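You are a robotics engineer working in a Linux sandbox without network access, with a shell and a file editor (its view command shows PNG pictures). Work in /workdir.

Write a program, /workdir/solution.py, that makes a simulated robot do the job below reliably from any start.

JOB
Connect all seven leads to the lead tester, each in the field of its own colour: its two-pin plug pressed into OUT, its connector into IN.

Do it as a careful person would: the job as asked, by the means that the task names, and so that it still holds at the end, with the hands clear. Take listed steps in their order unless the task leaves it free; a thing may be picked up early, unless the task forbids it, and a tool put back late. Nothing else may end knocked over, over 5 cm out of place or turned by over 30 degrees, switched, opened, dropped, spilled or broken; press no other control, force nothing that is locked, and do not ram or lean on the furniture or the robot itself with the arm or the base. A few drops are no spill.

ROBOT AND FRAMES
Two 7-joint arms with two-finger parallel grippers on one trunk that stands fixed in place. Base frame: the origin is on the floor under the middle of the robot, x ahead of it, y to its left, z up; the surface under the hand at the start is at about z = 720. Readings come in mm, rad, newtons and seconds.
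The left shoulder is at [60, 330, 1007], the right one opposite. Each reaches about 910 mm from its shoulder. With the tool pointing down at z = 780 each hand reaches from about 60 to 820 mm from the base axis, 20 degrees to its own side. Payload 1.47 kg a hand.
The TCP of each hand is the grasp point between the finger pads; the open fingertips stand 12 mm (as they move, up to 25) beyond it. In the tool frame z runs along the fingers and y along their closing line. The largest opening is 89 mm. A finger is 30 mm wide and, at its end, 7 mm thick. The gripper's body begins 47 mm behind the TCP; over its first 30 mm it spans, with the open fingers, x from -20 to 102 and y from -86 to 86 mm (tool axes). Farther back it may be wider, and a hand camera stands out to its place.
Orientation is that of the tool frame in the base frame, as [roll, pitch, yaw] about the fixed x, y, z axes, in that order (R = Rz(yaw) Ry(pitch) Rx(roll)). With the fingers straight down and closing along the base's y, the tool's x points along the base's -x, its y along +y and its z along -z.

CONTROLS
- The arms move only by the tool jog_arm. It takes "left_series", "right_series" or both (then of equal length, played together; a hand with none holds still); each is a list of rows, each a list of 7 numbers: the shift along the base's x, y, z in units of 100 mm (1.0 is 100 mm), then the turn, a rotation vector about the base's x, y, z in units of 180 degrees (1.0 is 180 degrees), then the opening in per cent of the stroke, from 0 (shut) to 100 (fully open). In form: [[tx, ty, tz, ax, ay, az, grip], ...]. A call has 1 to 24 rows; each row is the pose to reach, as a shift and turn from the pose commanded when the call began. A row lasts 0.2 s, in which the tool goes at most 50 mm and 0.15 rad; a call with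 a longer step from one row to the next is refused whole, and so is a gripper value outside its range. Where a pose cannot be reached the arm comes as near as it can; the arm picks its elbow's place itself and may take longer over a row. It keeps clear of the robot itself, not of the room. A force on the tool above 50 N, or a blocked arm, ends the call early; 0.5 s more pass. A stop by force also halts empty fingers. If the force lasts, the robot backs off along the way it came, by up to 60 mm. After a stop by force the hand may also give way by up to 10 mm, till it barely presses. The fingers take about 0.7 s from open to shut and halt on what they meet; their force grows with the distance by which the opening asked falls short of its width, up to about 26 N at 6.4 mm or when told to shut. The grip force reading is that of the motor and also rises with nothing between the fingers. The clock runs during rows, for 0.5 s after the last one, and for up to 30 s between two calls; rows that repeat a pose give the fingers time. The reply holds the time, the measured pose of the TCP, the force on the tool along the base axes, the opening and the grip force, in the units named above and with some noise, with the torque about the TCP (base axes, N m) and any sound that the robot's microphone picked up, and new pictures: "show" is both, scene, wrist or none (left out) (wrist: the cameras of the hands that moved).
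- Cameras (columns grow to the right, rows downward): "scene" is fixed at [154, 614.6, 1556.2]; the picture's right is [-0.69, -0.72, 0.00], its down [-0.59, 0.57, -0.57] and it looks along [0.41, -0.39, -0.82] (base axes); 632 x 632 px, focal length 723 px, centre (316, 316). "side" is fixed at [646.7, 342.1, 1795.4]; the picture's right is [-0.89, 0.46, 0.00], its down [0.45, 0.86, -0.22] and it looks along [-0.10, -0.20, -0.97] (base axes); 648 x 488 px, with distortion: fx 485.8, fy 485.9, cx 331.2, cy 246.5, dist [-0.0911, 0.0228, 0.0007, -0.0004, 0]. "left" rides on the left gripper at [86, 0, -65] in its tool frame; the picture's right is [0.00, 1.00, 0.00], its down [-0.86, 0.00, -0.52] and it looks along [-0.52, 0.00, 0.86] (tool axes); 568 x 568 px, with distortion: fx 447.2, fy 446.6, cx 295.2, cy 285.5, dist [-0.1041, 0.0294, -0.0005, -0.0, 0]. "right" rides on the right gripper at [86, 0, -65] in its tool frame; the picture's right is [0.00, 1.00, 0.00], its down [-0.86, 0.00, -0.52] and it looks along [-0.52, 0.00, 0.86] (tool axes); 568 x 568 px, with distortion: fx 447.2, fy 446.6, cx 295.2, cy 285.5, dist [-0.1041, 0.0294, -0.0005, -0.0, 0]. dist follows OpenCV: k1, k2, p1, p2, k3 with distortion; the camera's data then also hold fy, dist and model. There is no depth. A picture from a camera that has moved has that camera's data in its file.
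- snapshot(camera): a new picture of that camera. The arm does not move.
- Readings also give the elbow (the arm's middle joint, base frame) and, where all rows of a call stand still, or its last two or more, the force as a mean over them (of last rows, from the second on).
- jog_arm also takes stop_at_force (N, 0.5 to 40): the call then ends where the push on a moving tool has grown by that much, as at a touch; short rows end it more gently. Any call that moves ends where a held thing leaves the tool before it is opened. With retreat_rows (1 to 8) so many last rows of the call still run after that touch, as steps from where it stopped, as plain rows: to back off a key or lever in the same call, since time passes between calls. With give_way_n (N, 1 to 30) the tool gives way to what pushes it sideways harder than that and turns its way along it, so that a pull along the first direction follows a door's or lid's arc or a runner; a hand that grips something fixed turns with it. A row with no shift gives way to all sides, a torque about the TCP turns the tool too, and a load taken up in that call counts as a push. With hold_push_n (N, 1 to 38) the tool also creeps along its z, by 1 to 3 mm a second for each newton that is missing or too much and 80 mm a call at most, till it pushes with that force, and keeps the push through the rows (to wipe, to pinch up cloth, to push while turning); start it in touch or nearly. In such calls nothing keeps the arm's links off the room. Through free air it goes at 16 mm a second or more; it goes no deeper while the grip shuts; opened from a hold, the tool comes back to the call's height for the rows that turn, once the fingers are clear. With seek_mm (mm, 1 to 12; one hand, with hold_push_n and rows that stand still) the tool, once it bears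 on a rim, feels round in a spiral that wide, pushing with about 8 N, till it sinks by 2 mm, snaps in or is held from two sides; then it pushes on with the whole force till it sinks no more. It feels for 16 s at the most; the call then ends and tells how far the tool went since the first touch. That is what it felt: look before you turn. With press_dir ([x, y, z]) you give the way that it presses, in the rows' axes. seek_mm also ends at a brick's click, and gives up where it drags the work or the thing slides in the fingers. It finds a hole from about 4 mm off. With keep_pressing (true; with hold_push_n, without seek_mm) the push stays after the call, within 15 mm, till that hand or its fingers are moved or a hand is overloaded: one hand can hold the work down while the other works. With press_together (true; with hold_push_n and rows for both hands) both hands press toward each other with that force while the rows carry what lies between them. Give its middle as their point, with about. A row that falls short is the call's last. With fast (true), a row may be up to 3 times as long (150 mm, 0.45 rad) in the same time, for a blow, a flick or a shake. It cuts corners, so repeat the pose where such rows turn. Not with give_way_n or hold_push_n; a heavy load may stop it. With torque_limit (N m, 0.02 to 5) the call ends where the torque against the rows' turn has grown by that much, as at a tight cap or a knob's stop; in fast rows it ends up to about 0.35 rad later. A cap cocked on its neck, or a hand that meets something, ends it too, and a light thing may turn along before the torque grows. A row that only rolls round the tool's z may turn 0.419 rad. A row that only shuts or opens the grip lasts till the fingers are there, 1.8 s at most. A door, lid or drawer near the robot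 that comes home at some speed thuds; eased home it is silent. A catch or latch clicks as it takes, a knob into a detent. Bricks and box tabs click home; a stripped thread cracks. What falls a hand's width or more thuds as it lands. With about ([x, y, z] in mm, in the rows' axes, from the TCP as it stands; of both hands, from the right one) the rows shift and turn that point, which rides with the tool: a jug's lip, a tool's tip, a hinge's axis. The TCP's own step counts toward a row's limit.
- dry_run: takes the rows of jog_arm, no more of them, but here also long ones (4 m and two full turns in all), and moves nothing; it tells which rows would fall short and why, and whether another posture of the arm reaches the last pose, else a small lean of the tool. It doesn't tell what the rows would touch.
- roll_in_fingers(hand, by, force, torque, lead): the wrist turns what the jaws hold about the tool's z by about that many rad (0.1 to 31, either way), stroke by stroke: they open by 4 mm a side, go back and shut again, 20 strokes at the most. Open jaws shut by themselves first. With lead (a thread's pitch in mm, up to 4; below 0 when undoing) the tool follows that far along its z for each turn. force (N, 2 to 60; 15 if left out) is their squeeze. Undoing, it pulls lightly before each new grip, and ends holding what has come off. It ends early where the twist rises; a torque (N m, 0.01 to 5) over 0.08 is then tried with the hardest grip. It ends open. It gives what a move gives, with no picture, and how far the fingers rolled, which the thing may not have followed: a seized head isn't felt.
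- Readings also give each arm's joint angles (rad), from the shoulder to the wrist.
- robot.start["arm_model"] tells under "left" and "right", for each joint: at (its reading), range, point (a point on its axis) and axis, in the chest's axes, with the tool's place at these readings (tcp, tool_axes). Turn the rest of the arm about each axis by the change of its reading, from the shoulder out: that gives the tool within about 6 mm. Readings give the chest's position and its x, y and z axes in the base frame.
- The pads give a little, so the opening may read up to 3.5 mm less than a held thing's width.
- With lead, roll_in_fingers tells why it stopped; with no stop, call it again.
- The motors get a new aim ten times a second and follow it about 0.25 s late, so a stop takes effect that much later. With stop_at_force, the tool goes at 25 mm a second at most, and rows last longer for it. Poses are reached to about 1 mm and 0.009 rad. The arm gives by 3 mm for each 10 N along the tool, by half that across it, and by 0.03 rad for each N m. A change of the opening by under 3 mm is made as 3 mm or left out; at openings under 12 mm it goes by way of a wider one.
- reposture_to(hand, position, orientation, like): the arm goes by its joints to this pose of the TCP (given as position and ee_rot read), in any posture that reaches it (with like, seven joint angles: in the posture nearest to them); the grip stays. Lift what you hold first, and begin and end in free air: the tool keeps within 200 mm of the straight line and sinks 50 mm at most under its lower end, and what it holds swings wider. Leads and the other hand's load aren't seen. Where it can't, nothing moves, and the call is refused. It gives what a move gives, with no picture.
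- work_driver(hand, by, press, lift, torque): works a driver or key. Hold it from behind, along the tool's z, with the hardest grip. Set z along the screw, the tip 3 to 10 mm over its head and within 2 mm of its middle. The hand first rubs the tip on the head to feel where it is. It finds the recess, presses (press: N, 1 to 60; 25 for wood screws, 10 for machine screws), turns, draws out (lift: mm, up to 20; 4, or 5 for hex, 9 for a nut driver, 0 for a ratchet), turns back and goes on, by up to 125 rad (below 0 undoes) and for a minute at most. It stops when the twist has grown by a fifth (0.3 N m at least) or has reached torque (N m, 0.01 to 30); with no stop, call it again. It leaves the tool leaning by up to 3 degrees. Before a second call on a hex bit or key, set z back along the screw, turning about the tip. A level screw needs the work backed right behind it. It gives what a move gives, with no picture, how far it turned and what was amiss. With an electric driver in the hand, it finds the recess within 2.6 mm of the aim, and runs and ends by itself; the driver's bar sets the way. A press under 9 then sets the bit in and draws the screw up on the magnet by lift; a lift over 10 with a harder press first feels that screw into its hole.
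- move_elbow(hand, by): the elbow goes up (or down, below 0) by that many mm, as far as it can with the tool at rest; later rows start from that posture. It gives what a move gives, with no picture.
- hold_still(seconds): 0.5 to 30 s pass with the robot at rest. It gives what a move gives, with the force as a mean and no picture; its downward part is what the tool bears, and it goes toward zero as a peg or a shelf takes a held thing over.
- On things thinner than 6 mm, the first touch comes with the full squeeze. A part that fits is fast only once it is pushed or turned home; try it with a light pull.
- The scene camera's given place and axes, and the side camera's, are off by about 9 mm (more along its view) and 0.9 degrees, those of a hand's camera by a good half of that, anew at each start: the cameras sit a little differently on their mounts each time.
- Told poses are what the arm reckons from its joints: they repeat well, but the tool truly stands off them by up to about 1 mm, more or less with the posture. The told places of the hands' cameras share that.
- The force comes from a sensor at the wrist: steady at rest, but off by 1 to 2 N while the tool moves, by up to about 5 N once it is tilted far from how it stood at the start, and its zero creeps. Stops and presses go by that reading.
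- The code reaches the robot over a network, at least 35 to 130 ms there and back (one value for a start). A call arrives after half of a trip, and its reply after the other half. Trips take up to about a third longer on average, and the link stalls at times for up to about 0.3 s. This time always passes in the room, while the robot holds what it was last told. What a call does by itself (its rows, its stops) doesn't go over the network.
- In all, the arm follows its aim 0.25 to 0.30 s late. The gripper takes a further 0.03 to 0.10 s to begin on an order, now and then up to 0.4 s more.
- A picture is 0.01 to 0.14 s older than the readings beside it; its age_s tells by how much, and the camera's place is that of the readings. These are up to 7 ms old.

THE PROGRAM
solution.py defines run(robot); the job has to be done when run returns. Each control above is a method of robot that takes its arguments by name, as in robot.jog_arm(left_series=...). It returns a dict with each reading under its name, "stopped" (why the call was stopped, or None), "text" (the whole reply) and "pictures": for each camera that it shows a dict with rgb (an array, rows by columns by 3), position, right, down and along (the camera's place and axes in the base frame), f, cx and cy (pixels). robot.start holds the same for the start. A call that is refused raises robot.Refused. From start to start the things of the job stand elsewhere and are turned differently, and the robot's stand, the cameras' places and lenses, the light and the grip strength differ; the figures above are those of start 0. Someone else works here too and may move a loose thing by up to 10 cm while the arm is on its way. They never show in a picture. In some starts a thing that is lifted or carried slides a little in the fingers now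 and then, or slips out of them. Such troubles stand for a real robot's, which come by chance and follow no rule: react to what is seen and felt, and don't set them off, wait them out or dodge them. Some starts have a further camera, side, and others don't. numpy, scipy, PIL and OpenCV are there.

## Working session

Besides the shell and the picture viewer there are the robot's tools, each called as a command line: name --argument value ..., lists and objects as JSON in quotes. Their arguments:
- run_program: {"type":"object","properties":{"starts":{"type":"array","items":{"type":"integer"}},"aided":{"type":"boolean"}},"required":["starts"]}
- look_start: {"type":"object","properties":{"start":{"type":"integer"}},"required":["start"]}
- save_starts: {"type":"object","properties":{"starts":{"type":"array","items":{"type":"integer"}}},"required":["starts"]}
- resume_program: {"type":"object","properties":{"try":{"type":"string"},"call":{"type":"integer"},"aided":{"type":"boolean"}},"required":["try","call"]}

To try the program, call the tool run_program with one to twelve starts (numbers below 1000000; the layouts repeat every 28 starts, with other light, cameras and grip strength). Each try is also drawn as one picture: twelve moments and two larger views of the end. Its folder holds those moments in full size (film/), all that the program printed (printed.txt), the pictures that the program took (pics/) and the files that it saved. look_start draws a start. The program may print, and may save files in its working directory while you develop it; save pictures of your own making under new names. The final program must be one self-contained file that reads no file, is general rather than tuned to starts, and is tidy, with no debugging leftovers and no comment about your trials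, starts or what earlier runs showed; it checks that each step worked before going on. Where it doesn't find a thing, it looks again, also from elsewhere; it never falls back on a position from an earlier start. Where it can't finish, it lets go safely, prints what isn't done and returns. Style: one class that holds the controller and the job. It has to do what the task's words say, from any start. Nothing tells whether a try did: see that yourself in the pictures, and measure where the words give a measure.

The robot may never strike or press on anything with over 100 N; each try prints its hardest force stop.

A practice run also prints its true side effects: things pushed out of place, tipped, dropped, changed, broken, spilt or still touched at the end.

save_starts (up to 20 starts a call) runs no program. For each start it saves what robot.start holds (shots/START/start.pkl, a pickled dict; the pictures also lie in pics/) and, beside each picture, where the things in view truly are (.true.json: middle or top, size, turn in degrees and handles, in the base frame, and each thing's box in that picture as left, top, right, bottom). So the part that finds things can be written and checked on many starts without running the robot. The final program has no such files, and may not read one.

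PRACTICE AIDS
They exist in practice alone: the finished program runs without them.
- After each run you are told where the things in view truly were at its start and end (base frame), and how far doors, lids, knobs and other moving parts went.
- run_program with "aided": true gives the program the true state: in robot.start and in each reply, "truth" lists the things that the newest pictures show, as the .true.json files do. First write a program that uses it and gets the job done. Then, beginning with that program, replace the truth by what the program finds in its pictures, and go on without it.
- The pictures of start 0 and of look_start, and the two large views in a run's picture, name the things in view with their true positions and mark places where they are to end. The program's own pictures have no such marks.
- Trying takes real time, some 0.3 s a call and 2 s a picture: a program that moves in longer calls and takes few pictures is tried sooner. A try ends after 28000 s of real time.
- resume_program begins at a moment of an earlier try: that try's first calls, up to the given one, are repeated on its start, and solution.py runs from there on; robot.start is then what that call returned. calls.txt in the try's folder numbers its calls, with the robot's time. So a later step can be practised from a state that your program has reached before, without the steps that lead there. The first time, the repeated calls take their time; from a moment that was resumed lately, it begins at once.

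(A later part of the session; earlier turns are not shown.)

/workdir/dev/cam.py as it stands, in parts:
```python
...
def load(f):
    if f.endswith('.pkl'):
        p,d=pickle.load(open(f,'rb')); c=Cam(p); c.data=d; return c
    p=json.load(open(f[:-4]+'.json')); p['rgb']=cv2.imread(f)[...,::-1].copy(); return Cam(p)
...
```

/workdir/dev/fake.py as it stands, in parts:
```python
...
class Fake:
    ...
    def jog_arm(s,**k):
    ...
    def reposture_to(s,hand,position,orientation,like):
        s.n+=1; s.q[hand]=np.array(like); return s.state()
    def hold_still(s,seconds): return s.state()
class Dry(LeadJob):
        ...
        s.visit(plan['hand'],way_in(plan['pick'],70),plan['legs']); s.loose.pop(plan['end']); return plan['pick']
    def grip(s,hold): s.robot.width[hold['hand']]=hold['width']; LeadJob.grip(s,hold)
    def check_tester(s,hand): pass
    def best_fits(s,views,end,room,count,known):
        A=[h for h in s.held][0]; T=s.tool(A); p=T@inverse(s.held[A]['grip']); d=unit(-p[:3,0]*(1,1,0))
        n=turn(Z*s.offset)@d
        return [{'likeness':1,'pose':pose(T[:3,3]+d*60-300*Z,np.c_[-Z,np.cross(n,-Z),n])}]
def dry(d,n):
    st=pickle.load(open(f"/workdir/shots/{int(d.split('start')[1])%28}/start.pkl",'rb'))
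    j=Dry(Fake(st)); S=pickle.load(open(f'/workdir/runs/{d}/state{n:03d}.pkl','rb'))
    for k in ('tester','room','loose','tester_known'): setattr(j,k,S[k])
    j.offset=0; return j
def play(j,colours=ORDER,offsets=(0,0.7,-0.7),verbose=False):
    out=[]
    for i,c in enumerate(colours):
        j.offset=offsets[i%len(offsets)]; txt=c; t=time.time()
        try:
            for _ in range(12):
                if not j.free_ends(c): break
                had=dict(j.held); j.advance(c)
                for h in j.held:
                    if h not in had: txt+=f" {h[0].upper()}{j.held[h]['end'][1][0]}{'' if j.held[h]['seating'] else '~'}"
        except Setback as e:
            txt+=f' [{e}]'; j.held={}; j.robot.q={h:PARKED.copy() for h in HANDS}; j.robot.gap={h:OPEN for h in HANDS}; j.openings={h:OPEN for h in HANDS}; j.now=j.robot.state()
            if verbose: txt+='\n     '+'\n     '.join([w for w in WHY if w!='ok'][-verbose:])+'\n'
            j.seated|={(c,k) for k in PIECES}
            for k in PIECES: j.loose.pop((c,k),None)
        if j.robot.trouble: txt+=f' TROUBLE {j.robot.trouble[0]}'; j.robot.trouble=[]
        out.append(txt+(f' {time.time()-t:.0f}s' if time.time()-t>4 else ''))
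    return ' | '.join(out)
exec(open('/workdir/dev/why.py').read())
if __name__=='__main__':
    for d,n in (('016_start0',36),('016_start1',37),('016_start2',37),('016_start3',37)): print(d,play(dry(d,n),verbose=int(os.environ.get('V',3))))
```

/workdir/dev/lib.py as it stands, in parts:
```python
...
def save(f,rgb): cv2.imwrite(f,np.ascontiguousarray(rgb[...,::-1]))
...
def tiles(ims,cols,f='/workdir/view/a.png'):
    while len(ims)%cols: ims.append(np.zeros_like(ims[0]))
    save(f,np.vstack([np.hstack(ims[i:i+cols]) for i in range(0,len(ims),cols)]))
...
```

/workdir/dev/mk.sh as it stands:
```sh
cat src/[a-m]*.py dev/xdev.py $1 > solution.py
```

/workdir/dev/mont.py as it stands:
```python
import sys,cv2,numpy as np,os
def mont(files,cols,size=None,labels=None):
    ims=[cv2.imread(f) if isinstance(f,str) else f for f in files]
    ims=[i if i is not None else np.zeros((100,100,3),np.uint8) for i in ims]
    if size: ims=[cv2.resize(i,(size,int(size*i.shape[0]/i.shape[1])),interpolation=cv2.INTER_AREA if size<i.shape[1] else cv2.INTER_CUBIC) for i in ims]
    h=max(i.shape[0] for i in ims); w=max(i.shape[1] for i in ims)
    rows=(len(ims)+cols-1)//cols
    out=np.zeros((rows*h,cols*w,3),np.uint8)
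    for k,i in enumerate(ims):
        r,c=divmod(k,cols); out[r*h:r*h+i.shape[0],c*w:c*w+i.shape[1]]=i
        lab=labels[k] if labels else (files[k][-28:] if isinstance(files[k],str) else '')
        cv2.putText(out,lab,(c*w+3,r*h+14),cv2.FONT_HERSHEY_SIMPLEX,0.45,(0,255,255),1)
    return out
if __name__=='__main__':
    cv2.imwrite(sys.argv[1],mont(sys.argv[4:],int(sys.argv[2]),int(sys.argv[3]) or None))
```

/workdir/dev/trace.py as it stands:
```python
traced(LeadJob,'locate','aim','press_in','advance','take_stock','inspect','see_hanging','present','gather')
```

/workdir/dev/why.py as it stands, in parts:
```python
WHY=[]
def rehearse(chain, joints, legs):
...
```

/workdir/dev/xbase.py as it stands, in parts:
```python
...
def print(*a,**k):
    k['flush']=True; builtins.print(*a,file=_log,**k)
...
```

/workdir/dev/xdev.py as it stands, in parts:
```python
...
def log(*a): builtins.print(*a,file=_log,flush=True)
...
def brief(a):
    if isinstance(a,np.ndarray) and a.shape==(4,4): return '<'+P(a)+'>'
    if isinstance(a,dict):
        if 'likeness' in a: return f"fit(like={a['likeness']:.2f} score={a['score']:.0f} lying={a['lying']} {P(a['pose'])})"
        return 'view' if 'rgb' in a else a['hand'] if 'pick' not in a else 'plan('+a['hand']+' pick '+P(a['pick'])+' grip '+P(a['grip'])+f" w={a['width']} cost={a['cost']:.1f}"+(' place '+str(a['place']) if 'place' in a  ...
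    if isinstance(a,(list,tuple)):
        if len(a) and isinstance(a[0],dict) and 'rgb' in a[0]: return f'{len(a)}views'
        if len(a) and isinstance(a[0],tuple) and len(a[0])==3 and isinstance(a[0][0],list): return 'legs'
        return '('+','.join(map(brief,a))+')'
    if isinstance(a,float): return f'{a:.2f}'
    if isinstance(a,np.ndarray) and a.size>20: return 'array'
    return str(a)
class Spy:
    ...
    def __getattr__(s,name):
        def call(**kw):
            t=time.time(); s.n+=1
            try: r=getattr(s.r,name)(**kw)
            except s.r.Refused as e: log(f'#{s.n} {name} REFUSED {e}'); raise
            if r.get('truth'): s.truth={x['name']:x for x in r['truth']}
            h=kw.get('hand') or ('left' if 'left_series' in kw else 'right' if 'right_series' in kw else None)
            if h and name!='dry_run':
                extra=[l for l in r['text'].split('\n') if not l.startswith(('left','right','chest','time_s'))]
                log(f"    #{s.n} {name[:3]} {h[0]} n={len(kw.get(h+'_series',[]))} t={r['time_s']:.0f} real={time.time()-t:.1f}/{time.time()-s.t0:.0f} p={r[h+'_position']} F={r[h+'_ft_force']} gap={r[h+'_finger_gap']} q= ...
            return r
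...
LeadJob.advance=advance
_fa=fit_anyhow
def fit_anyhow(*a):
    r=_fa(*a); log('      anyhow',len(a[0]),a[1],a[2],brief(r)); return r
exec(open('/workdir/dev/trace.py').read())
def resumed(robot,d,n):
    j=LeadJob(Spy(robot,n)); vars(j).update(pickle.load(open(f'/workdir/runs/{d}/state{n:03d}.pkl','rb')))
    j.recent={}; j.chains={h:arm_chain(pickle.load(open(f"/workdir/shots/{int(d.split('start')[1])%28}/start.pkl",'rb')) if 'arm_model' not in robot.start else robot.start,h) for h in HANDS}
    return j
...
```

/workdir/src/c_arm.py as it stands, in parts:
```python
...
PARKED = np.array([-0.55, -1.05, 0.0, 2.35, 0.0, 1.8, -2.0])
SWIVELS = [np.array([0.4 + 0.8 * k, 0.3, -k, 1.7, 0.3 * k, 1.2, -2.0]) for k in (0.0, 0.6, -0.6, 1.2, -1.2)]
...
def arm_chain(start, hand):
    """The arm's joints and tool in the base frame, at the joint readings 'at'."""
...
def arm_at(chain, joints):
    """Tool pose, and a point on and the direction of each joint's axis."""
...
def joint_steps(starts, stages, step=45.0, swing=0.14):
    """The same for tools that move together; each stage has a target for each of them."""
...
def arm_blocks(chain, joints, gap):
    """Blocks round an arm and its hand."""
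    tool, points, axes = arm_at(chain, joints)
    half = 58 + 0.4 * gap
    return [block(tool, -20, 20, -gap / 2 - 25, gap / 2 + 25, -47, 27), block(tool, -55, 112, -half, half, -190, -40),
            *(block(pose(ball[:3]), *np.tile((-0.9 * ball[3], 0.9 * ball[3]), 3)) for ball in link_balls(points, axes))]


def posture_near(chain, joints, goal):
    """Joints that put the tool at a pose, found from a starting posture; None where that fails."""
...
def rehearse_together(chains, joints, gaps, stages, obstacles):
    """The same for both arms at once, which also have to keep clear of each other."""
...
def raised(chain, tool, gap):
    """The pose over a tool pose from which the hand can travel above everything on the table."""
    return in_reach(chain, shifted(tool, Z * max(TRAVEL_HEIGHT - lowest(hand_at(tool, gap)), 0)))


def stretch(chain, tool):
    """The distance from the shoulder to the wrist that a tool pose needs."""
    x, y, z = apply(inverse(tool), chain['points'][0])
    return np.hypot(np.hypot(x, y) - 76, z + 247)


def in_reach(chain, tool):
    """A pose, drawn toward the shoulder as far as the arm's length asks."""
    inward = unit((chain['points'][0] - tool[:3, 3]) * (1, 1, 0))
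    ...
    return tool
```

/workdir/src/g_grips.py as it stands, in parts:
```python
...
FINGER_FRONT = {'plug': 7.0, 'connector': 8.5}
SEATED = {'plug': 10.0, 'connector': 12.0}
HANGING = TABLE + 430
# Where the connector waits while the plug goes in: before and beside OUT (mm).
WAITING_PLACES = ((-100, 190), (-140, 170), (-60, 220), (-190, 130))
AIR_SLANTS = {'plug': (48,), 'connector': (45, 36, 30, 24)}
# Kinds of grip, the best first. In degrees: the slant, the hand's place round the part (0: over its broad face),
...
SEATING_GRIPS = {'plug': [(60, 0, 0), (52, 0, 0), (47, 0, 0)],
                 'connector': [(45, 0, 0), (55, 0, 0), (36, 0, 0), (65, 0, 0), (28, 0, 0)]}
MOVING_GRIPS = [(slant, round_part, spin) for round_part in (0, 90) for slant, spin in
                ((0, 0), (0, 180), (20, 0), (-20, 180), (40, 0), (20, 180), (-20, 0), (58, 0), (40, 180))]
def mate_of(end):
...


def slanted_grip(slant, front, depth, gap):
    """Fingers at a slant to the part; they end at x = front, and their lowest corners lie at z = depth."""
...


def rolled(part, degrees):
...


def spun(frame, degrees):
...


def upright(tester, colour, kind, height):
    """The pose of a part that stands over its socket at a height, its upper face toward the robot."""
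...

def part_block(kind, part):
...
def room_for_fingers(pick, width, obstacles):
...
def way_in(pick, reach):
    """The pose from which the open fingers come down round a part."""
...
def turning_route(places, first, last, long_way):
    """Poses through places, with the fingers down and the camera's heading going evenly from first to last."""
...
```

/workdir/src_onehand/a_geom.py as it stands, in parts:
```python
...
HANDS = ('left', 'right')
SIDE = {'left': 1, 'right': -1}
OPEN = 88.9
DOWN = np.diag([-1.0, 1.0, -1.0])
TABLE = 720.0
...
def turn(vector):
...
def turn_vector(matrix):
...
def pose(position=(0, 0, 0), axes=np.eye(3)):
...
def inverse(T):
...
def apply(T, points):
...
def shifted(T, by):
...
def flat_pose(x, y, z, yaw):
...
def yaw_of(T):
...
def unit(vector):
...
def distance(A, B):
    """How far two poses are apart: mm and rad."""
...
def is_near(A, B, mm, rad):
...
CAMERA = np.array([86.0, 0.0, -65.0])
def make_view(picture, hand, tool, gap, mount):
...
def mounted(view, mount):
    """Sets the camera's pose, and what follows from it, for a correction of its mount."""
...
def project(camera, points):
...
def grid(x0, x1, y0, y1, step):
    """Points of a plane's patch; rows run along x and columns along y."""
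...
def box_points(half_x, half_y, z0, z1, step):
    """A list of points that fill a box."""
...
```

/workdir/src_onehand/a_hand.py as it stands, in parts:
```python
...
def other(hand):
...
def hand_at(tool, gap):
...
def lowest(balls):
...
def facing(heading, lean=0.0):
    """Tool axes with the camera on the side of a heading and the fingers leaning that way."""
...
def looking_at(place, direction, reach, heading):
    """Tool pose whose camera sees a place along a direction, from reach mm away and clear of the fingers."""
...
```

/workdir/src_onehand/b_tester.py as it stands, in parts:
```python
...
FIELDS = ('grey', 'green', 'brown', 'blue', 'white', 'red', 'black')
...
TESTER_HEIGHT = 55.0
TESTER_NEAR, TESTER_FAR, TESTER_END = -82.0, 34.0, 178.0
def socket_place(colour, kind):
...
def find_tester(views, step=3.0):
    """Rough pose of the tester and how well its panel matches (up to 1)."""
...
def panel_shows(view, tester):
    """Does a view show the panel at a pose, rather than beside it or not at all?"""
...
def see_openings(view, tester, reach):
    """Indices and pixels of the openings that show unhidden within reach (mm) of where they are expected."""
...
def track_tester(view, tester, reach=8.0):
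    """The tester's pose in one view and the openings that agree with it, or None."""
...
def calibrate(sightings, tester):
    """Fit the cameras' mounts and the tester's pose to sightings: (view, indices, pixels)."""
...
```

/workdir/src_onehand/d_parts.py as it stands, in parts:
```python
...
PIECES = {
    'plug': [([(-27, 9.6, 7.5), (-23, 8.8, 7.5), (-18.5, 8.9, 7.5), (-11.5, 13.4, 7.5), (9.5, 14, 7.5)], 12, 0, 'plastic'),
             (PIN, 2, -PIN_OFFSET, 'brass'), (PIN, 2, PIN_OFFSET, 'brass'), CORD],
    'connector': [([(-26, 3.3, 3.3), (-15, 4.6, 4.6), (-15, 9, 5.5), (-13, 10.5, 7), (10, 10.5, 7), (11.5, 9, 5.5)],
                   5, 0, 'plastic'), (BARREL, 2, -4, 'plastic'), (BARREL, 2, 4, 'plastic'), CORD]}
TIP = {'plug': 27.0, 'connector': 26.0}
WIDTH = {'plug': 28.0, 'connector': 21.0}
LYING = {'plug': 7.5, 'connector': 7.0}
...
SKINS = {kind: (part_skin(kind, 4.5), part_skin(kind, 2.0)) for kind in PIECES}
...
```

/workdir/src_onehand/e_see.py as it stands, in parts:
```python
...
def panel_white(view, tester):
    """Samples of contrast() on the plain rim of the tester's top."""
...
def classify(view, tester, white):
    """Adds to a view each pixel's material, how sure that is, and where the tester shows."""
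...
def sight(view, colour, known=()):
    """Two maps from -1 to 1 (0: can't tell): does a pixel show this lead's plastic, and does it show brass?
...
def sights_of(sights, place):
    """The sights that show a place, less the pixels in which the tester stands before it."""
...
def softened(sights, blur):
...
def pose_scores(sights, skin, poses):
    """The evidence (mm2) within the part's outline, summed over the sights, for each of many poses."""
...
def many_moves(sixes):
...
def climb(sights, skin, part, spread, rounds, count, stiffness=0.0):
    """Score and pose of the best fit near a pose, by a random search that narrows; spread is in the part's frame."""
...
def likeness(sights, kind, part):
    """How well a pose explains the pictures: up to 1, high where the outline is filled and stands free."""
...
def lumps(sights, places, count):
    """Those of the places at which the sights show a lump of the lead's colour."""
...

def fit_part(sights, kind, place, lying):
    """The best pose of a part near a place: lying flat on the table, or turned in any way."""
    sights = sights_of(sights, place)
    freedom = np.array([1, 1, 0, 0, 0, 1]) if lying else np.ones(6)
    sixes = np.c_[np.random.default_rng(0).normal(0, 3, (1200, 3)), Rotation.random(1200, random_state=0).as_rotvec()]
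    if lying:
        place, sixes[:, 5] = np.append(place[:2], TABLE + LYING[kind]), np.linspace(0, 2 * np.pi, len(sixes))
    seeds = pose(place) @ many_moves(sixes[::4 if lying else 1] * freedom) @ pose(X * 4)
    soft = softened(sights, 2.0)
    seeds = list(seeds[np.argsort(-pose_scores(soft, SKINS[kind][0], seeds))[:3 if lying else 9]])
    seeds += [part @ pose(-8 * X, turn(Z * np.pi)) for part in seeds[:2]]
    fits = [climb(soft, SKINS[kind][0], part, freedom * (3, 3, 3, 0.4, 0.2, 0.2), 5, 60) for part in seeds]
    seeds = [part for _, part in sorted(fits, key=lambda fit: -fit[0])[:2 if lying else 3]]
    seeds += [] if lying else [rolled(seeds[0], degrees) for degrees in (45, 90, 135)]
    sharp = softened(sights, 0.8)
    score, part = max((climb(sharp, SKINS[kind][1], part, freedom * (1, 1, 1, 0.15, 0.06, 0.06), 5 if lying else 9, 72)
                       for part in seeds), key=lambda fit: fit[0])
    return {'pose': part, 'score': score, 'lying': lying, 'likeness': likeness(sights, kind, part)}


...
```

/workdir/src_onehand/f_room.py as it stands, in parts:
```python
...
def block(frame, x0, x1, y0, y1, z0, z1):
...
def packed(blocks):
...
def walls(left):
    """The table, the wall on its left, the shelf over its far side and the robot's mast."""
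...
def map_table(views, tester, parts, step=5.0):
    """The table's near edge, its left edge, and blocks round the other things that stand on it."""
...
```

View /workdir/view/a.png

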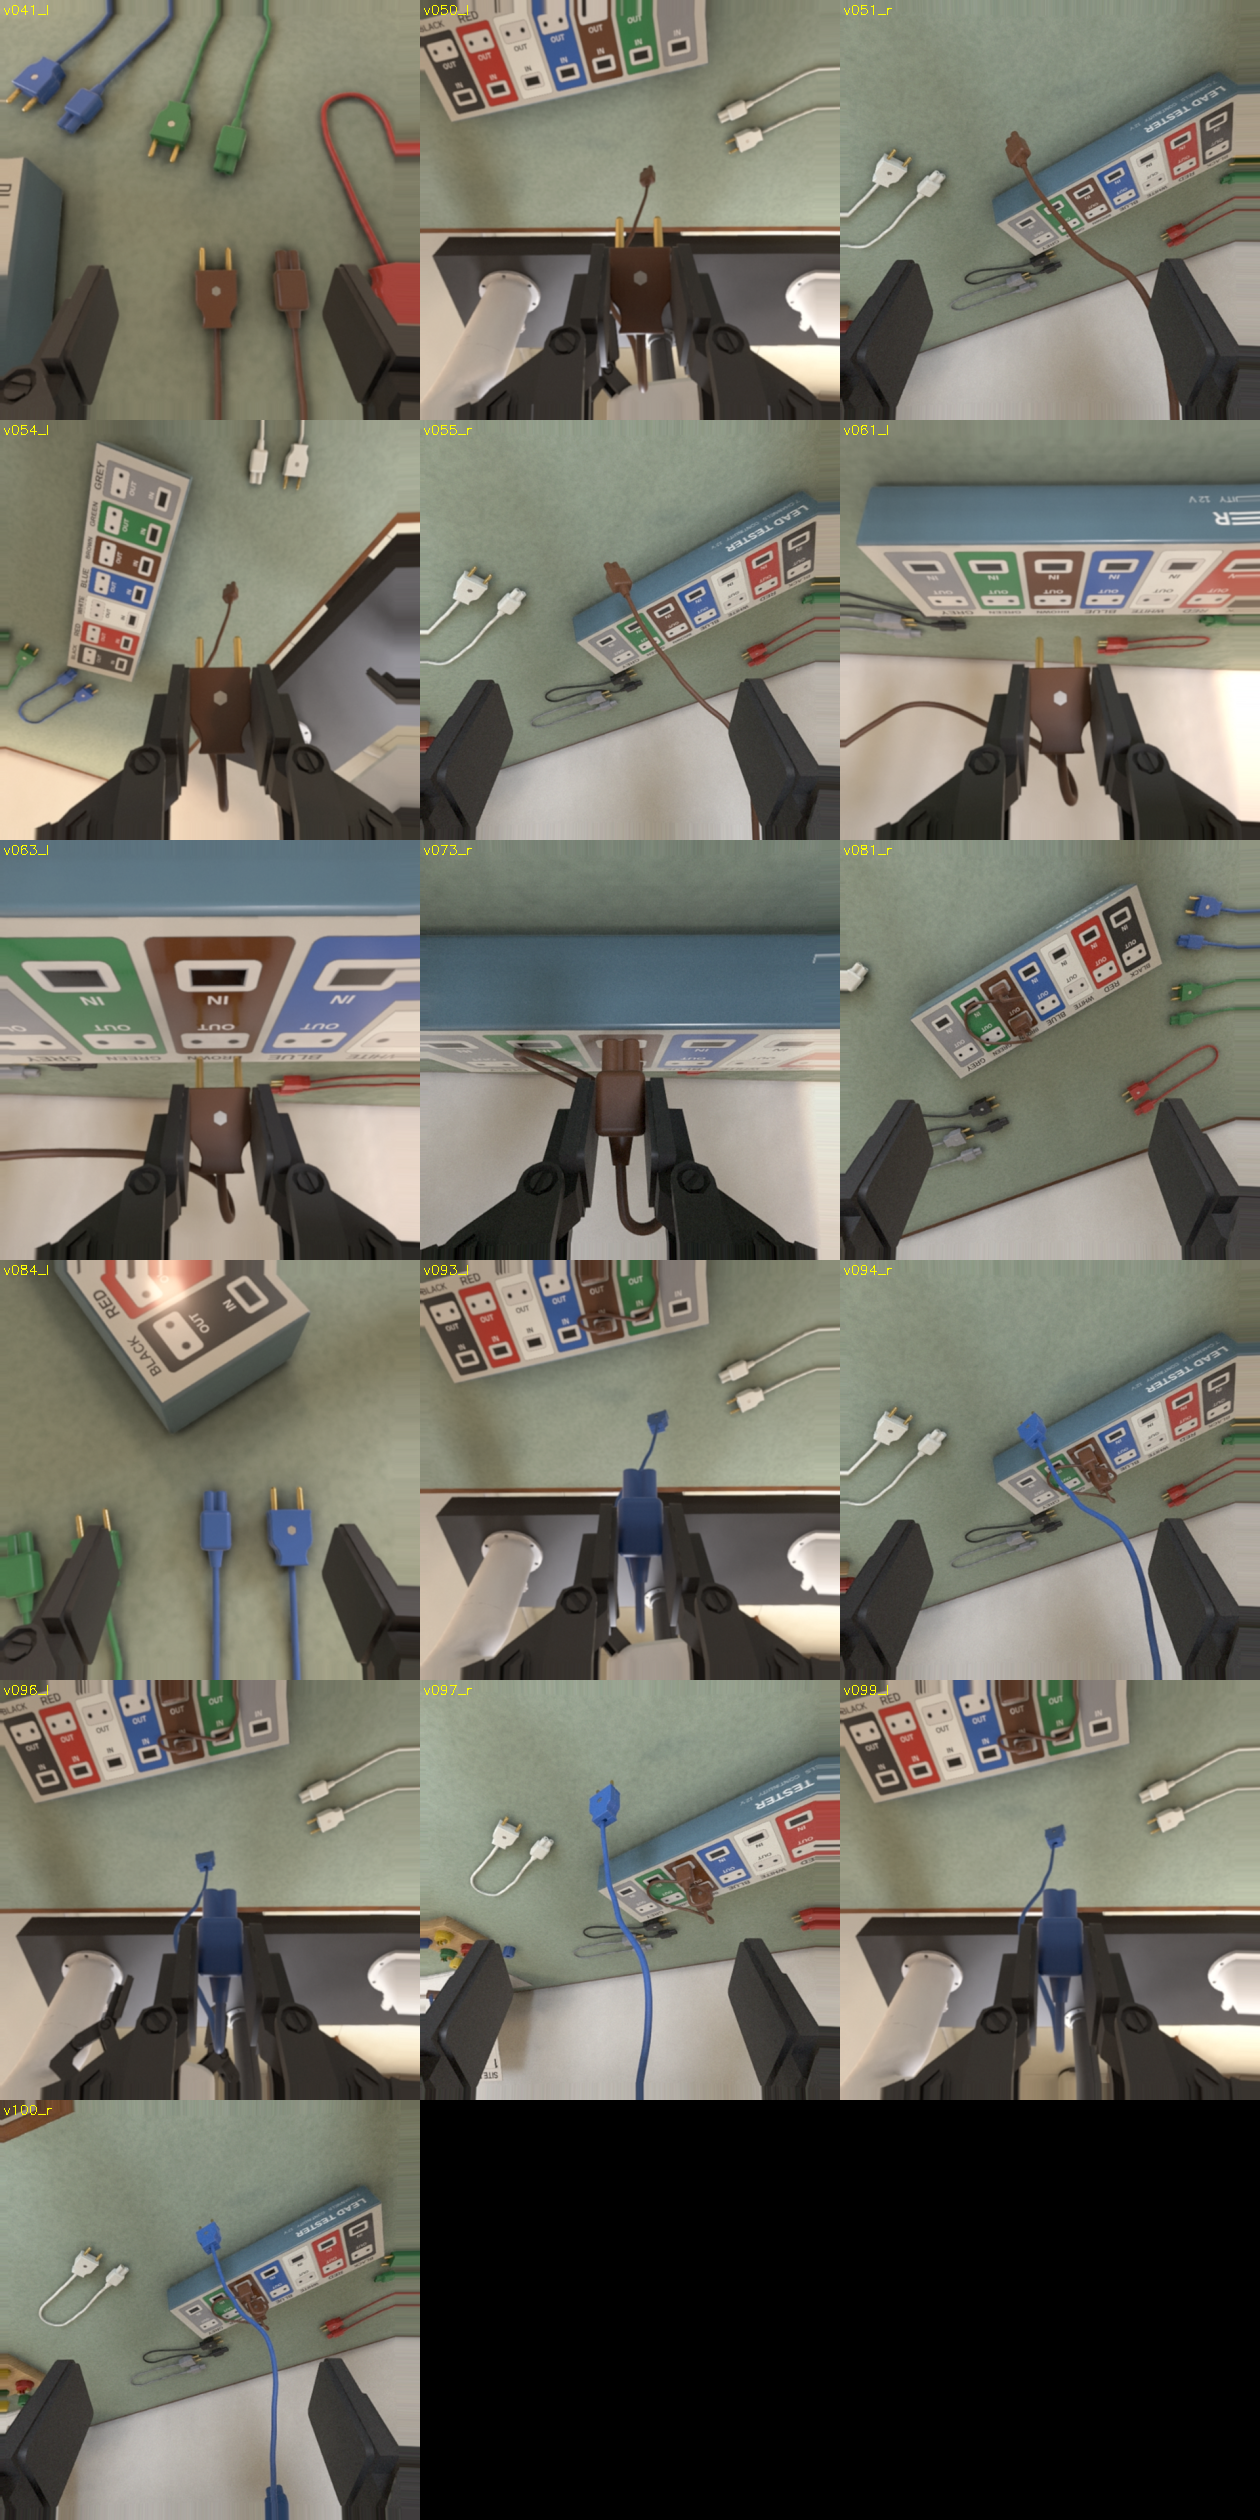

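```bash
cd /workdir && grep 'look\|present' runs/021_start1/log.txt | head -5 | cut -c1-150; python3 - <<'E'
import sys; sys.path.insert(0,'dev')
from lib import *
ims=[]
for n in ('081_r','094_r','097_r'):
    v=pickle.load(open(f'runs/021_start1/v{n}.pkl','rb')); c=project(v['pose'],apply(v['tester'],(-28,-75,30))).astype(int)
    im=v['rgb'][c[1]-90:c[1]+90,c[0]-90:c[0]+90]; ims.append(cv2.resize((255*(im/255.)**0.7).astype(np.uint8),(450,450),interpolation=cv2.INTER_CUBIC))
tiles(ims,3)
E
grep -n '#9[0-3] ' runs/021_start1/log.txt | cut -c1-120; ls runs/021_start1/state*
cat > dev/e14.py <<'E'
def run(robot):
    j=resumed(robot,'021_start1',int(os.environ.get('N',90)))
    for k in range(5):
        out=[]
        for i in range(6):
            r=robot.jog_arm(left_series=[[0]*7]*1,show='wrist')
            t=[t for t in r['truth'] if t['name']=='blue lead plug'][0]; out.append((r['time_s'],t['centre'][:2],t['yaw']))
        log(out)
        robot.hold_still(seconds=4)
E
```

```text
    #41 look left plug:[676.0, 284.0, 727.0] yaw 7.0 tilt 90 connector:[728.0, 288.0, 727.0] yaw 7.0 tilt 90
    #50 look left plug:[443.0, 70.0, 1088.0] yaw -90.0 tilt 38 connector:[365.0, 48.0, 814.0] yaw 122.0 tilt 6
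    #51 look right plug:[443.0, 70.0, 1088.0] yaw -90.0 tilt 38 connector:[365.0, 48.0, 814.0] yaw 122.0 tilt 6
>present left <[366.5  50.1 814.6] x=[   2   -8 -100] z=[-72 -70   4]>
    #54 look left plug:[446.0, 15.0, 1088.0] yaw -148.0 tilt 38 connector:[387.0, 64.0, 814.0] yaw 64.0 tilt 7
81:    #90 rep l n=0 t=149 real=1.3/71 p=[449.9, 70.7, 1116.7] F=[-0.1, 0.3, -0.6] gap=21.2 q=[-0.009, -0.021, 0.588, 1.
83:    #91 rep r n=0 t=151 real=1.7/73 p=[288.7, 50.7, 1027.0] F=[0.1, -0.1, -0.2] gap=88.8 q=[0.735, -0.346, 0.37, 2.29
84:    #92 jog r n=1 t=152 real=0.8/73 p=[288.6, 51.3, 1004.8] F=[0.4, 0.2, 0.3] gap=88.8 q=[0.73, -0.326, 0.38, 2.346, 
85:    #93 look left plug:[390.0, 35.0, 793.0] yaw 111.0 tilt 9 connector:[448.0, 71.0, 1087.0] yaw -91.0 tilt 45
runs/021_start1/state037.pkl
runs/021_start1/state046.pkl
runs/021_start1/state058.pkl
runs/021_start1/state071.pkl
runs/021_start1/state081.pkl
runs/021_start1/state089.pkl
runs/021_start1/state100.pkl
```

View /workdir/view/a.png

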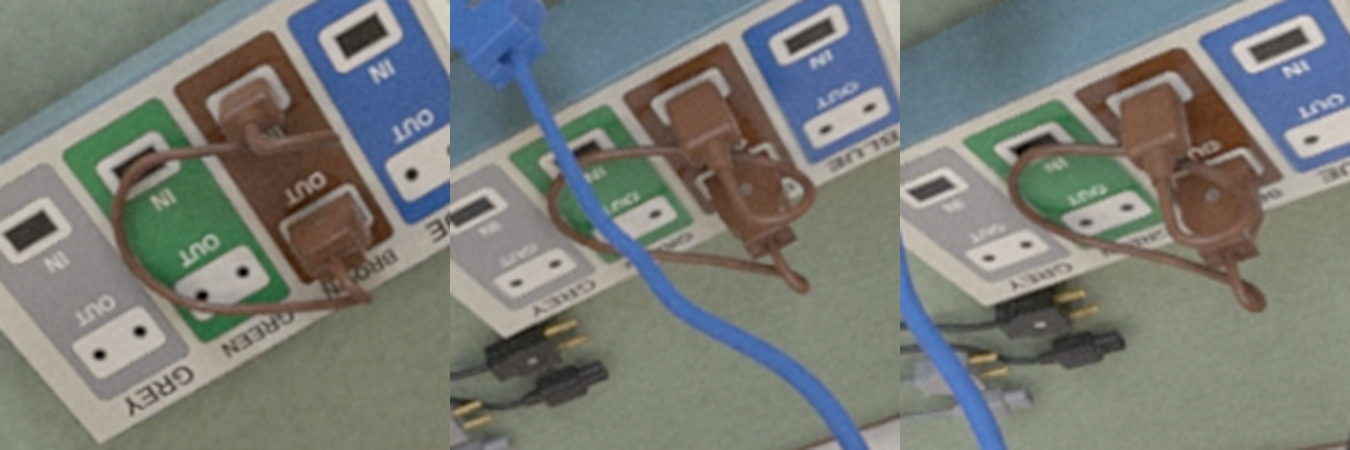

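```bash
cd /workdir && sed -i "s/int(os.environ.get('N',90))/89/" dev/e14.py && sh dev/mk.sh dev/e14.py && python3 - <<'E'
import sys; sys.path.insert(0,'dev')
from lib import *
L=pickle.load(open('dev/layouts.pkl','rb')); T=pickle.load(open('dev/testers.pkl','rb'))
x=L[0]; print(type(x), list(x)[:3] if isinstance(x,dict) else x[0]); k=list(x)[0]; print(x[k])
E
```

```text
<class 'dict'> [('brown', 'plug'), ('brown', 'connector'), ('red', 'plug')]
[[ -0.17  -0.98   0.   758.  ]
 [  0.98  -0.17   0.   181.  ]
 [  0.     0.     1.   727.5 ]
 [  0.     0.     0.     1.  ]]
```

resume_program --try "021_start1" --call 52 --aided true

```text
start 1: the program ran to its end; ended at 130 s after 35 calls; force stops 0; side effects: brown lead plug is still touched; picture: runs/022_start1/film.png
truly, at the start (base frame, mm): black lead middle [721.0, -104.0, 723.0]; black lead plug middle [715.0, -4.0, 727.0], turned 5.0 degrees; black lead connector middle [767.0, -1.0, 727.0], turned 5.0 degrees; red lead middle [796.0, 397.0, 723.0]; red lead plug middle [804.0, 285.0, 727.0], turned -163.0 degrees; red lead connector middle [853.0, 302.0, 727.0], turned -163.0 degrees; white lead middle [460.0, -197.0, 723.0]; white lead plug middle [388.0, -112.0, 727.0], turned 27.0 degrees; white lead connector middle [436.0, -90.0, 727.0], turned 27.0 degrees; blue lead middle [562.0, 534.0, 723.0]; blue lead plug middle [496.0, 444.0, 727.0], turned 157.0 degrees; blue lead connector middle [545.0, 425.0, 727.0], turned 157.0 degrees; brown lead middle [715.0, 179.0, 723.0]; brown lead plug middle [676.0, 284.0, 727.0], turned 7.0 degrees; brown lead connector middle [728.0, 288.0, 727.0], turned 7.0 degrees; green lead middle [670.0, 510.0, 723.0]
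truly, at the end (base frame, mm): black lead middle [721.0, -104.0, 723.0]; black lead plug middle [715.0, -4.0, 727.0], turned 5.0 degrees; black lead connector middle [767.0, -1.0, 727.0], turned 5.0 degrees; red lead middle [796.0, 397.0, 723.0]; red lead plug middle [804.0, 285.0, 727.0], turned -163.0 degrees; red lead connector middle [853.0, 302.0, 727.0], turned -163.0 degrees; white lead middle [460.0, -197.0, 723.0]; white lead plug middle [388.0, -112.0, 727.0], turned 27.0 degrees; white lead connector middle [436.0, -90.0, 727.0], turned 27.0 degrees; blue lead middle [562.0, 534.0, 723.0]; blue lead plug middle [496.0, 444.0, 727.0], turned 157.0 degrees; blue lead connector middle [545.0, 425.0, 727.0], turned 157.0 degrees; brown lead middle [408.0, 78.0, 995.0]; brown lead plug middle [446.0, 14.0, 1088.0], turned -148.0 degrees; brown lead connector middle [386.0, 62.0, 814.0], turned 67.0 degrees; green lead middle [670.0, 510.0, 723.0]
```

resume_program --try "021_start1" --call 89 --aided true

```text
start 1: the program ran to its end; ended at 197 s after 35 calls; force stops 0; side effects: blue lead connector is still touched; picture: runs/023_start1/film.png
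truly, at the start (base frame, mm): black lead middle [721.0, -104.0, 723.0]; black lead plug middle [715.0, -4.0, 727.0], turned 5.0 degrees; black lead connector middle [767.0, -1.0, 727.0], turned 5.0 degrees; red lead middle [796.0, 397.0, 723.0]; red lead plug middle [804.0, 285.0, 727.0], turned -163.0 degrees; red lead connector middle [853.0, 302.0, 727.0], turned -163.0 degrees; white lead middle [460.0, -197.0, 723.0]; white lead plug middle [388.0, -112.0, 727.0], turned 27.0 degrees; white lead connector middle [436.0, -90.0, 727.0], turned 27.0 degrees; blue lead middle [562.0, 534.0, 723.0]; blue lead plug middle [496.0, 444.0, 727.0], turned 157.0 degrees; blue lead connector middle [545.0, 425.0, 727.0], turned 157.0 degrees; brown lead middle [715.0, 179.0, 723.0]; brown lead plug middle [676.0, 284.0, 727.0], turned 7.0 degrees; brown lead connector middle [728.0, 288.0, 727.0], turned 7.0 degrees; green lead middle [670.0, 510.0, 723.0]
truly, at the end (base frame, mm): black lead middle [721.0, -104.0, 723.0]; black lead plug middle [715.0, -4.0, 727.0], turned 5.0 degrees; black lead connector middle [767.0, -1.0, 727.0], turned 5.0 degrees; red lead middle [796.0, 397.0, 723.0]; red lead plug middle [804.0, 285.0, 727.0], turned -163.0 degrees; red lead connector middle [853.0, 302.0, 727.0], turned -163.0 degrees; white lead middle [460.0, -197.0, 723.0]; white lead plug middle [388.0, -112.0, 727.0], turned 27.0 degrees; white lead connector middle [436.0, -90.0, 727.0], turned 27.0 degrees; blue lead middle [383.0, 80.0, 978.0]; blue lead plug middle [381.0, 63.0, 789.0], turned 107.0 degrees; blue lead connector middle [447.0, 72.0, 1086.0], turned -90.0 degrees; brown lead middle [540.0, 96.0, 798.0]; brown lead plug middle [559.0, 117.0, 785.0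], turned 102.0 degrees; brown lead connector middle [504.0, 106.0, 787.0], turned 101.0 degrees; green lead middle [670.0, 510.0, 723.0]
```

```bash
cd /workdir && cut -c1-330 runs/023_start1/log.txt; python3 - <<'E'
import sys; sys.path.insert(0,'dev')
from lib import *
L=pickle.load(open('dev/layouts.pkl','rb')); T=pickle.load(open('dev/testers.pkl','rb')); del T[23]
im=np.full((800,1100,3),255,np.uint8)
def px(p): return (int(550-p[1]),int(420-p[0]))
cv2.rectangle(im,px((34,178)),px((-82,-178)),(0,0,0),2)
col={'brown':(140,70,20),'blue':(40,80,255),'white':(0,200,200),'red':(255,0,0),'black':(0,0,0)}
for s,t in T.items():
    for (c,k),p in L[s].items():
        q=inverse(t)@p; a=apply(q,[(27,0,0),(-27,0,0),(-150,0,0)])
        cv2.line(im,px(a[0]),px(a[1]),col[c],5 if k=='plug' else 3); cv2.line(im,px(a[1]),px(a[2]),col[c],1)
save('view/a.png',im)
E
```

```text
[(149.4, [312.0, 74.0], 99.0), (150.2, [417.0, 78.0], 110.0), (151.1, [382.0, 37.0], 109.0), (151.9, [333.0, 89.0], 99.0), (152.7, [428.0, 47.0], 114.0), (153.6, [349.0, 66.0], 102.0)]
[(159.0, [361.0, 79.0], 102.0), (159.8, [373.0, 54.0], 108.0), (160.7, [405.0, 63.0], 108.0), (161.6, [348.0, 74.0], 102.0), (162.4, [394.0, 49.0], 110.0), (163.2, [381.0, 78.0], 104.0)]
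[(168.7, [359.0, 52.0], 106.0), (169.5, [392.0, 68.0], 107.0), (170.5, [385.0, 72.0], 106.0), (171.4, [363.0, 48.0], 107.0), (172.2, [396.0, 78.0], 106.0), (173.0, [366.0, 50.0], 107.0)]
[(178.4, [381.0, 63.0], 107.0), (179.3, [381.0, 63.0], 107.0), (180.1, [381.0, 63.0], 107.0), (181.0, [381.0, 63.0], 107.0), (181.8, [381.0, 63.0], 107.0), (182.6, [381.0, 63.0], 107.0)]
[(188.0, [381.0, 63.0], 107.0), (188.9, [381.0, 63.0], 107.0), (189.7, [381.0, 63.0], 107.0), (190.5, [381.0, 63.0], 107.0), (191.4, [381.0, 63.0], 107.0), (192.2, [381.0, 63.0], 107.0)]
```

View /workdir/view/a.png

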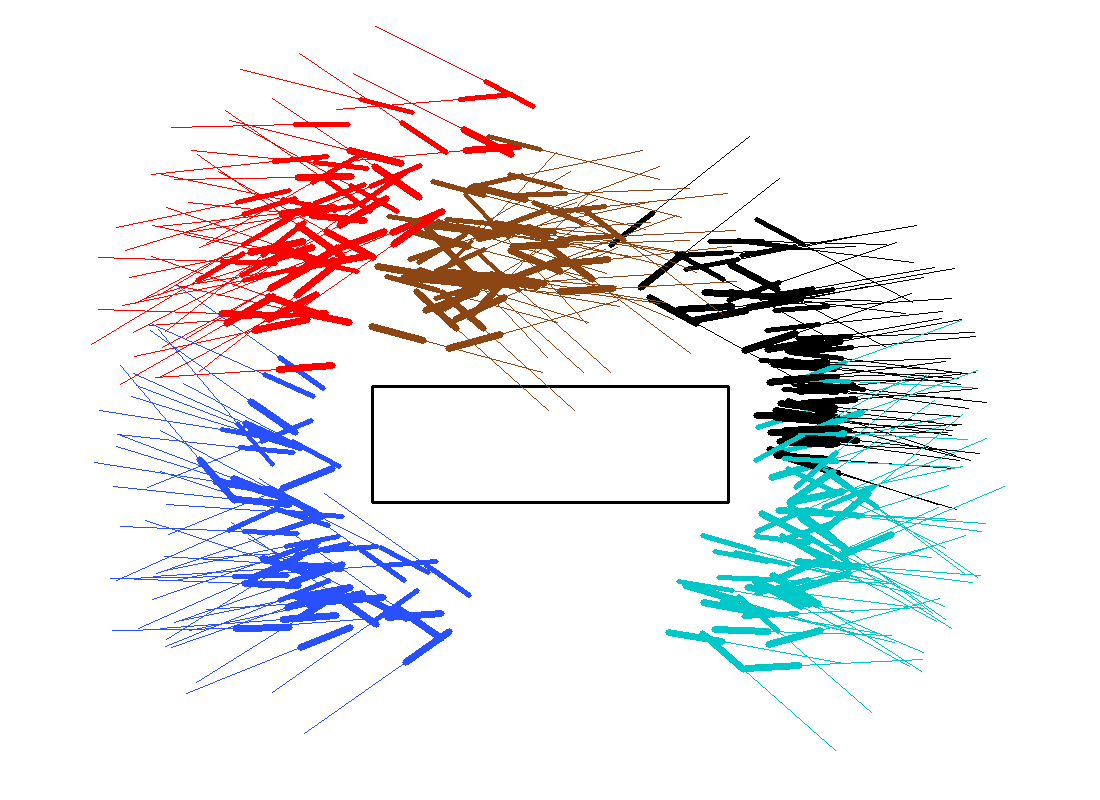

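```bash
cd /workdir && cat > src/h_job.py <<'E'


# ---------------------------------------------------------------- the job
# One hand lifts a lead by an end and the other takes the end that hangs down. The plug goes in, then the connector.
# The fields are done from right to left, and each cord's slack is left on the side that is done.

class Setback(Exception):
    """A step didn't work."""


class LeadJob:
    def __init__(self, robot):
        self.robot, self.now = robot, robot.start
        self.chains = {hand: arm_chain(robot.start, hand) for hand in HANDS}
        self.openings = {hand: OPEN for hand in HANDS}
        self.mounts = {hand: np.eye(4) for hand in HANDS}
        self.whites = {}
        self.tester, self.tester_known = None, False
        self.room = walls(560)
        self.loose = {}
        self.guesses = {}
        self.recent = {}
        self.held = {}
        self.failed_picks = []
        self.seated = set()

    # ------------------------------------------------------------ controls

    def tool(self, hand):
        return pose(self.now[hand + '_position'], Rotation.from_euler('xyz', self.now[hand + '_ee_rot']).as_matrix())

    def joints(self, hand):
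        return np.array(self.now[hand + '_joint angles'])

    def gap(self, hand):
        return self.now[hand + '_finger_gap']

    def drive(self, hands, stages, step=45.0, swing=0.14, rest=0, **options):
        """Takes tools along straight lines through stages of targets; returns why they were stopped, or None."""
        path = joint_steps([self.tool(hand) for hand in hands], stages, step, swing)
        path += path[-1:] * rest
        for first in range(0, len(path), 22):
            series = {}
            for hand, goals in zip(hands, zip(*path[first:first + 22])):
                start = self.tool(hand)
                series[hand + '_series'] = np.array([[*(goal - start)[:3, 3] / 100, *turn_vector(goal @ inverse(start)) / np.pi,
                                                      100 * self.openings[hand] / OPEN] for goal in goals]).tolist()
            self.now = self.robot.jog_arm(**series, **options)
            if self.now['stopped']:
                return self.now['stopped']
        return None

    def move(self, hand, *targets, opening=None, **options):
        if opening is not None:
            self.openings[hand] = opening
        return self.drive([hand], [[target] for target in targets or [self.tool(hand)]], **options)

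    def go(self, hand, *targets, **options):
        stopped = self.move(hand, *targets, **options)
        if stopped:
            raise Setback(stopped)

    def go_together(self, stages):
        stopped = self.drive(HANDS, stages, step=30)
        if stopped:
            raise Setback(stopped)

    def reposture(self, hand, goal, joints):
        try:
            self.now = self.robot.reposture_to(hand=hand, position=goal[:3, 3].tolist(), like=joints.tolist(),
                                               orientation=Rotation.from_matrix(goal[:3, :3]).as_euler('xyz').tolist())
        except self.robot.Refused:
            return False
        return not self.now['stopped']

    def picture(self, hand):
        return self.robot.snapshot(camera=hand)['pictures'][hand]

    def look(self, hand):
        view = make_view(self.picture(hand), hand, self.tool(hand), self.gap(hand), self.mounts[hand])
        return classify(view, self.tester, self.whites[hand]) if self.whites else view

    # ------------------------------------------------------------ getting about

    def parked(self, hand):
        return arm_at(self.chains[hand], PARKED)[0]

    def solids(self, hand, without=None):
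        """Blocks round all that this hand may not touch."""
        blocks = list(self.room)
        if hand:
            mate = other(hand)
            blocks += arm_blocks(self.chains[mate], *((self.joints(mate), 28) if mate in self.held else (PARKED, OPEN)))
        if self.tester is not None:
            blocks.append(block(self.tester, TESTER_NEAR - 3, TESTER_FAR + 3, -TESTER_END - 3, TESTER_END + 3, -TESTER_HEIGHT, 0))
        blocks += [part_block(end[1], part) for end, part in self.loose.items() if end != without]
        return blocks + [part_block(end[1], upright(self.tester, *end, SEATED[end[1]])) for end in self.seated if end != without]

    def cords(self):
        """Blocks round the room that cords may take up."""
        blocks = [block(np.eye(4), 180, 1500, -1500, 1500, 0, TABLE + 70)]
        for colour in {colour for colour, _ in self.seated}:
            blocks.append(block(self.tester @ pose(socket_place(colour, 'plug')), -110, 70, -90, 70, 0, 150))
        return blocks

    def ways(self, hand, goal, legs):
        """Ways of the empty hand to a pose from which the legs can be run.

        Each is (targets, posture): the posture, if any, is taken by the joints at the second target."""
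        chain, gap, solids = self.chains[hand], self.openings[hand], self.solids(hand)
        near, wide = packed(solids), packed(solids + self.cords())
        up, over = raised(chain, self.tool(hand), gap), raised(chain, goal, gap)
        for way in ([([goal], gap, wide)], [([up], gap, near), ([over], gap, wide), ([goal], gap, near)]):
            joints = rehearse(chain, self.joints(hand), way)
            if joints is not None and abs(joints[2]) < 0.7 and rehearse(chain, joints, legs) is not None:
                yield [targets[0] for targets, _, _ in way], None
        for swivel in SWIVELS:
            posture = posture_near(chain, swivel, over)
            if posture is not None and rehearse(chain, posture, [([over, goal], gap, near)] + legs) is not None:
                yield [up, over, goal], posture

    def visit(self, hand, goal, legs=()):
        """Brings the empty hand to a pose from which the legs can be run; False where there is no way."""
        for targets, posture in self.ways(hand, goal, list(legs)):
            self.park(other(hand))
            if posture is not None:
                self.rise(hand)
                if not self.reposture(hand, targets[1], posture):
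                    self.park(hand)
                    if not self.reposture(hand, targets[1], posture):
                        continue
            self.go(hand, *(targets if posture is None else [goal]))
            return True
        return False

    def run_any(self, hand, routes, without=None, **options):
        """Runs the first of some routes that the arm can follow without touching anything; False if there is none."""
        solids = packed(self.solids(hand, without))
        for route in routes:
            if rehearse(self.chains[hand], self.joints(hand), [(route, self.gap(hand), solids)]) is not None:
                self.go(hand, *route, **options)
                return True
        return False

    def rise(self, hand):
        up = raised(self.chains[hand], self.tool(hand), self.openings[hand])
        if distance(up, self.tool(hand))[0] > 8:
            self.go(hand, up)

    def straighten(self, hand):
        """Brings the elbow over the line from the shoulder to the wrist; the tool keeps its pose."""
        posture = posture_near(self.chains[hand], SWIVELS[0], self.tool(hand))
        if posture is not None and abs(posture - self.joints(hand))[2] > 0.35 and abs(posture - self.joints(hand))[4:].max() < 2:
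            self.reposture(hand, self.tool(hand), posture)

    def is_out(self, hand):
        return distance(self.parked(hand), self.tool(hand))[0] > 15

    def park(self, hand):
        if self.is_out(hand) and hand not in self.held:
            self.rise(hand)
            if not self.reposture(hand, self.parked(hand), PARKED):
                self.go(hand, self.parked(hand))

    def handy(self, place):
        """The hand to look at a place with: the one that is out already, if it is not too far."""
        return min(HANDS, key=lambda hand: np.linalg.norm(place - self.chains[hand]['points'][0]) - 150 * self.is_out(hand))

    def view_of(self, hand, place, direction, reach):
        """A view of a place along a direction, or None where the hand can't take one."""
        heading = yaw_of(self.tool(hand))
        for change in np.radians((0, 35, -35, 70, -70, 110, -110, 180)):
            goal = looking_at(place, unit(np.array(direction, float)), reach, heading + change)
            if any(posture is None for _, posture in itertools.islice(self.ways(hand, goal, []), 1)):
                self.visit(hand, goal)
                return self.look(hand)
        goal = looking_at(place, unit(np.array(direction, float)), reach, np.pi + SIDE[hand] * 0.7)
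        return self.look(hand) if self.visit(hand, goal) else None

    # ------------------------------------------------------------ taking stock

    def survey(self):
        views = []
        for hand in HANDS:
            for x, y, lean in ((380, 300, 0), (520, 290, -0.17), (520, 60, -0.17), (370, 60, 0)):
                place = (x, SIDE[hand] * y + (40 if y < 100 else 0), 1060)
                if self.visit(hand, pose(place, facing(np.pi + SIDE[hand] * 0.44, lean))):
                    views.append(self.look(hand))
        return views

    def take_stock(self):
        views = self.survey()
        self.tester, match = find_tester(views)
        if match < 0.3:
            raise Setback('the tester is not in sight')
        close = []
        for hand in HANDS[::-1]:
            place = apply(self.tester, (-28, SIDE[hand] * 70, 0))
            for heading, lean, reach in ((10, 0, 260), (10, -35, 200), (60, 25, 200), (100, 50, 190)):
                axes = facing(np.pi + SIDE[hand] * np.radians(heading), np.radians(lean))
                if self.visit(hand, pose(place - axes @ (CAMERA + reach * np.array([-0.34, 0, 0.94])), axes)):
                    close.append(self.look(hand))
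        for reach in (14.0, 5.0):
            tracks = [(view, track_tester(view, self.tester, reach)) for view in views + close]
            self.tester, self.mounts = calibrate([(view, *track[1:]) for view, track in tracks if track], self.tester)
            for view in views + close:
                mounted(view, self.mounts[view['hand']])
        self.whites = {hand: np.median([white for view in views + close if view['hand'] == hand
                                        for white in panel_white(view, self.tester)], axis=0) for hand in HANDS}
        views = [classify(view, self.tester, self.whites[view['hand']]) for view in views]
        for colour in FIELDS:
            self.find_lead(views, colour)
        _, left, things = map_table(views, self.tester, self.loose.values())
        self.room = walls(left) + things
        self.tester_known = True

    def find_lead(self, views, colour):
        """Notes where the ends of a lead lie flat on the table."""
        plane = grid(240, 980, -520, 680, 4).reshape(-1, 3) + Z * (TABLE + 8)
        known = []
        for end in self.free_ends(colour):
            sights = [sight(view, colour, known) for view in views]
            fits = [fit_part(sights, end[1], place, 'lying') for place in lumps(sights, plane, 4)]
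            best = max(fits, key=lambda fit: fit['likeness'], default=None)
            self.loose.pop(end, None)
            if best and best['likeness'] > 0.3:
                self.loose[end] = best['pose']
                known.append((end[1], best['pose']))

    # ------------------------------------------------------------ finding a lead

    def free_ends(self, colour):
        return [(colour, kind) for kind in PIECES if (colour, kind) not in self.seated]

    def known_ends(self, colour):
        """The kinds and poses of a lead's ends that are seated or held."""
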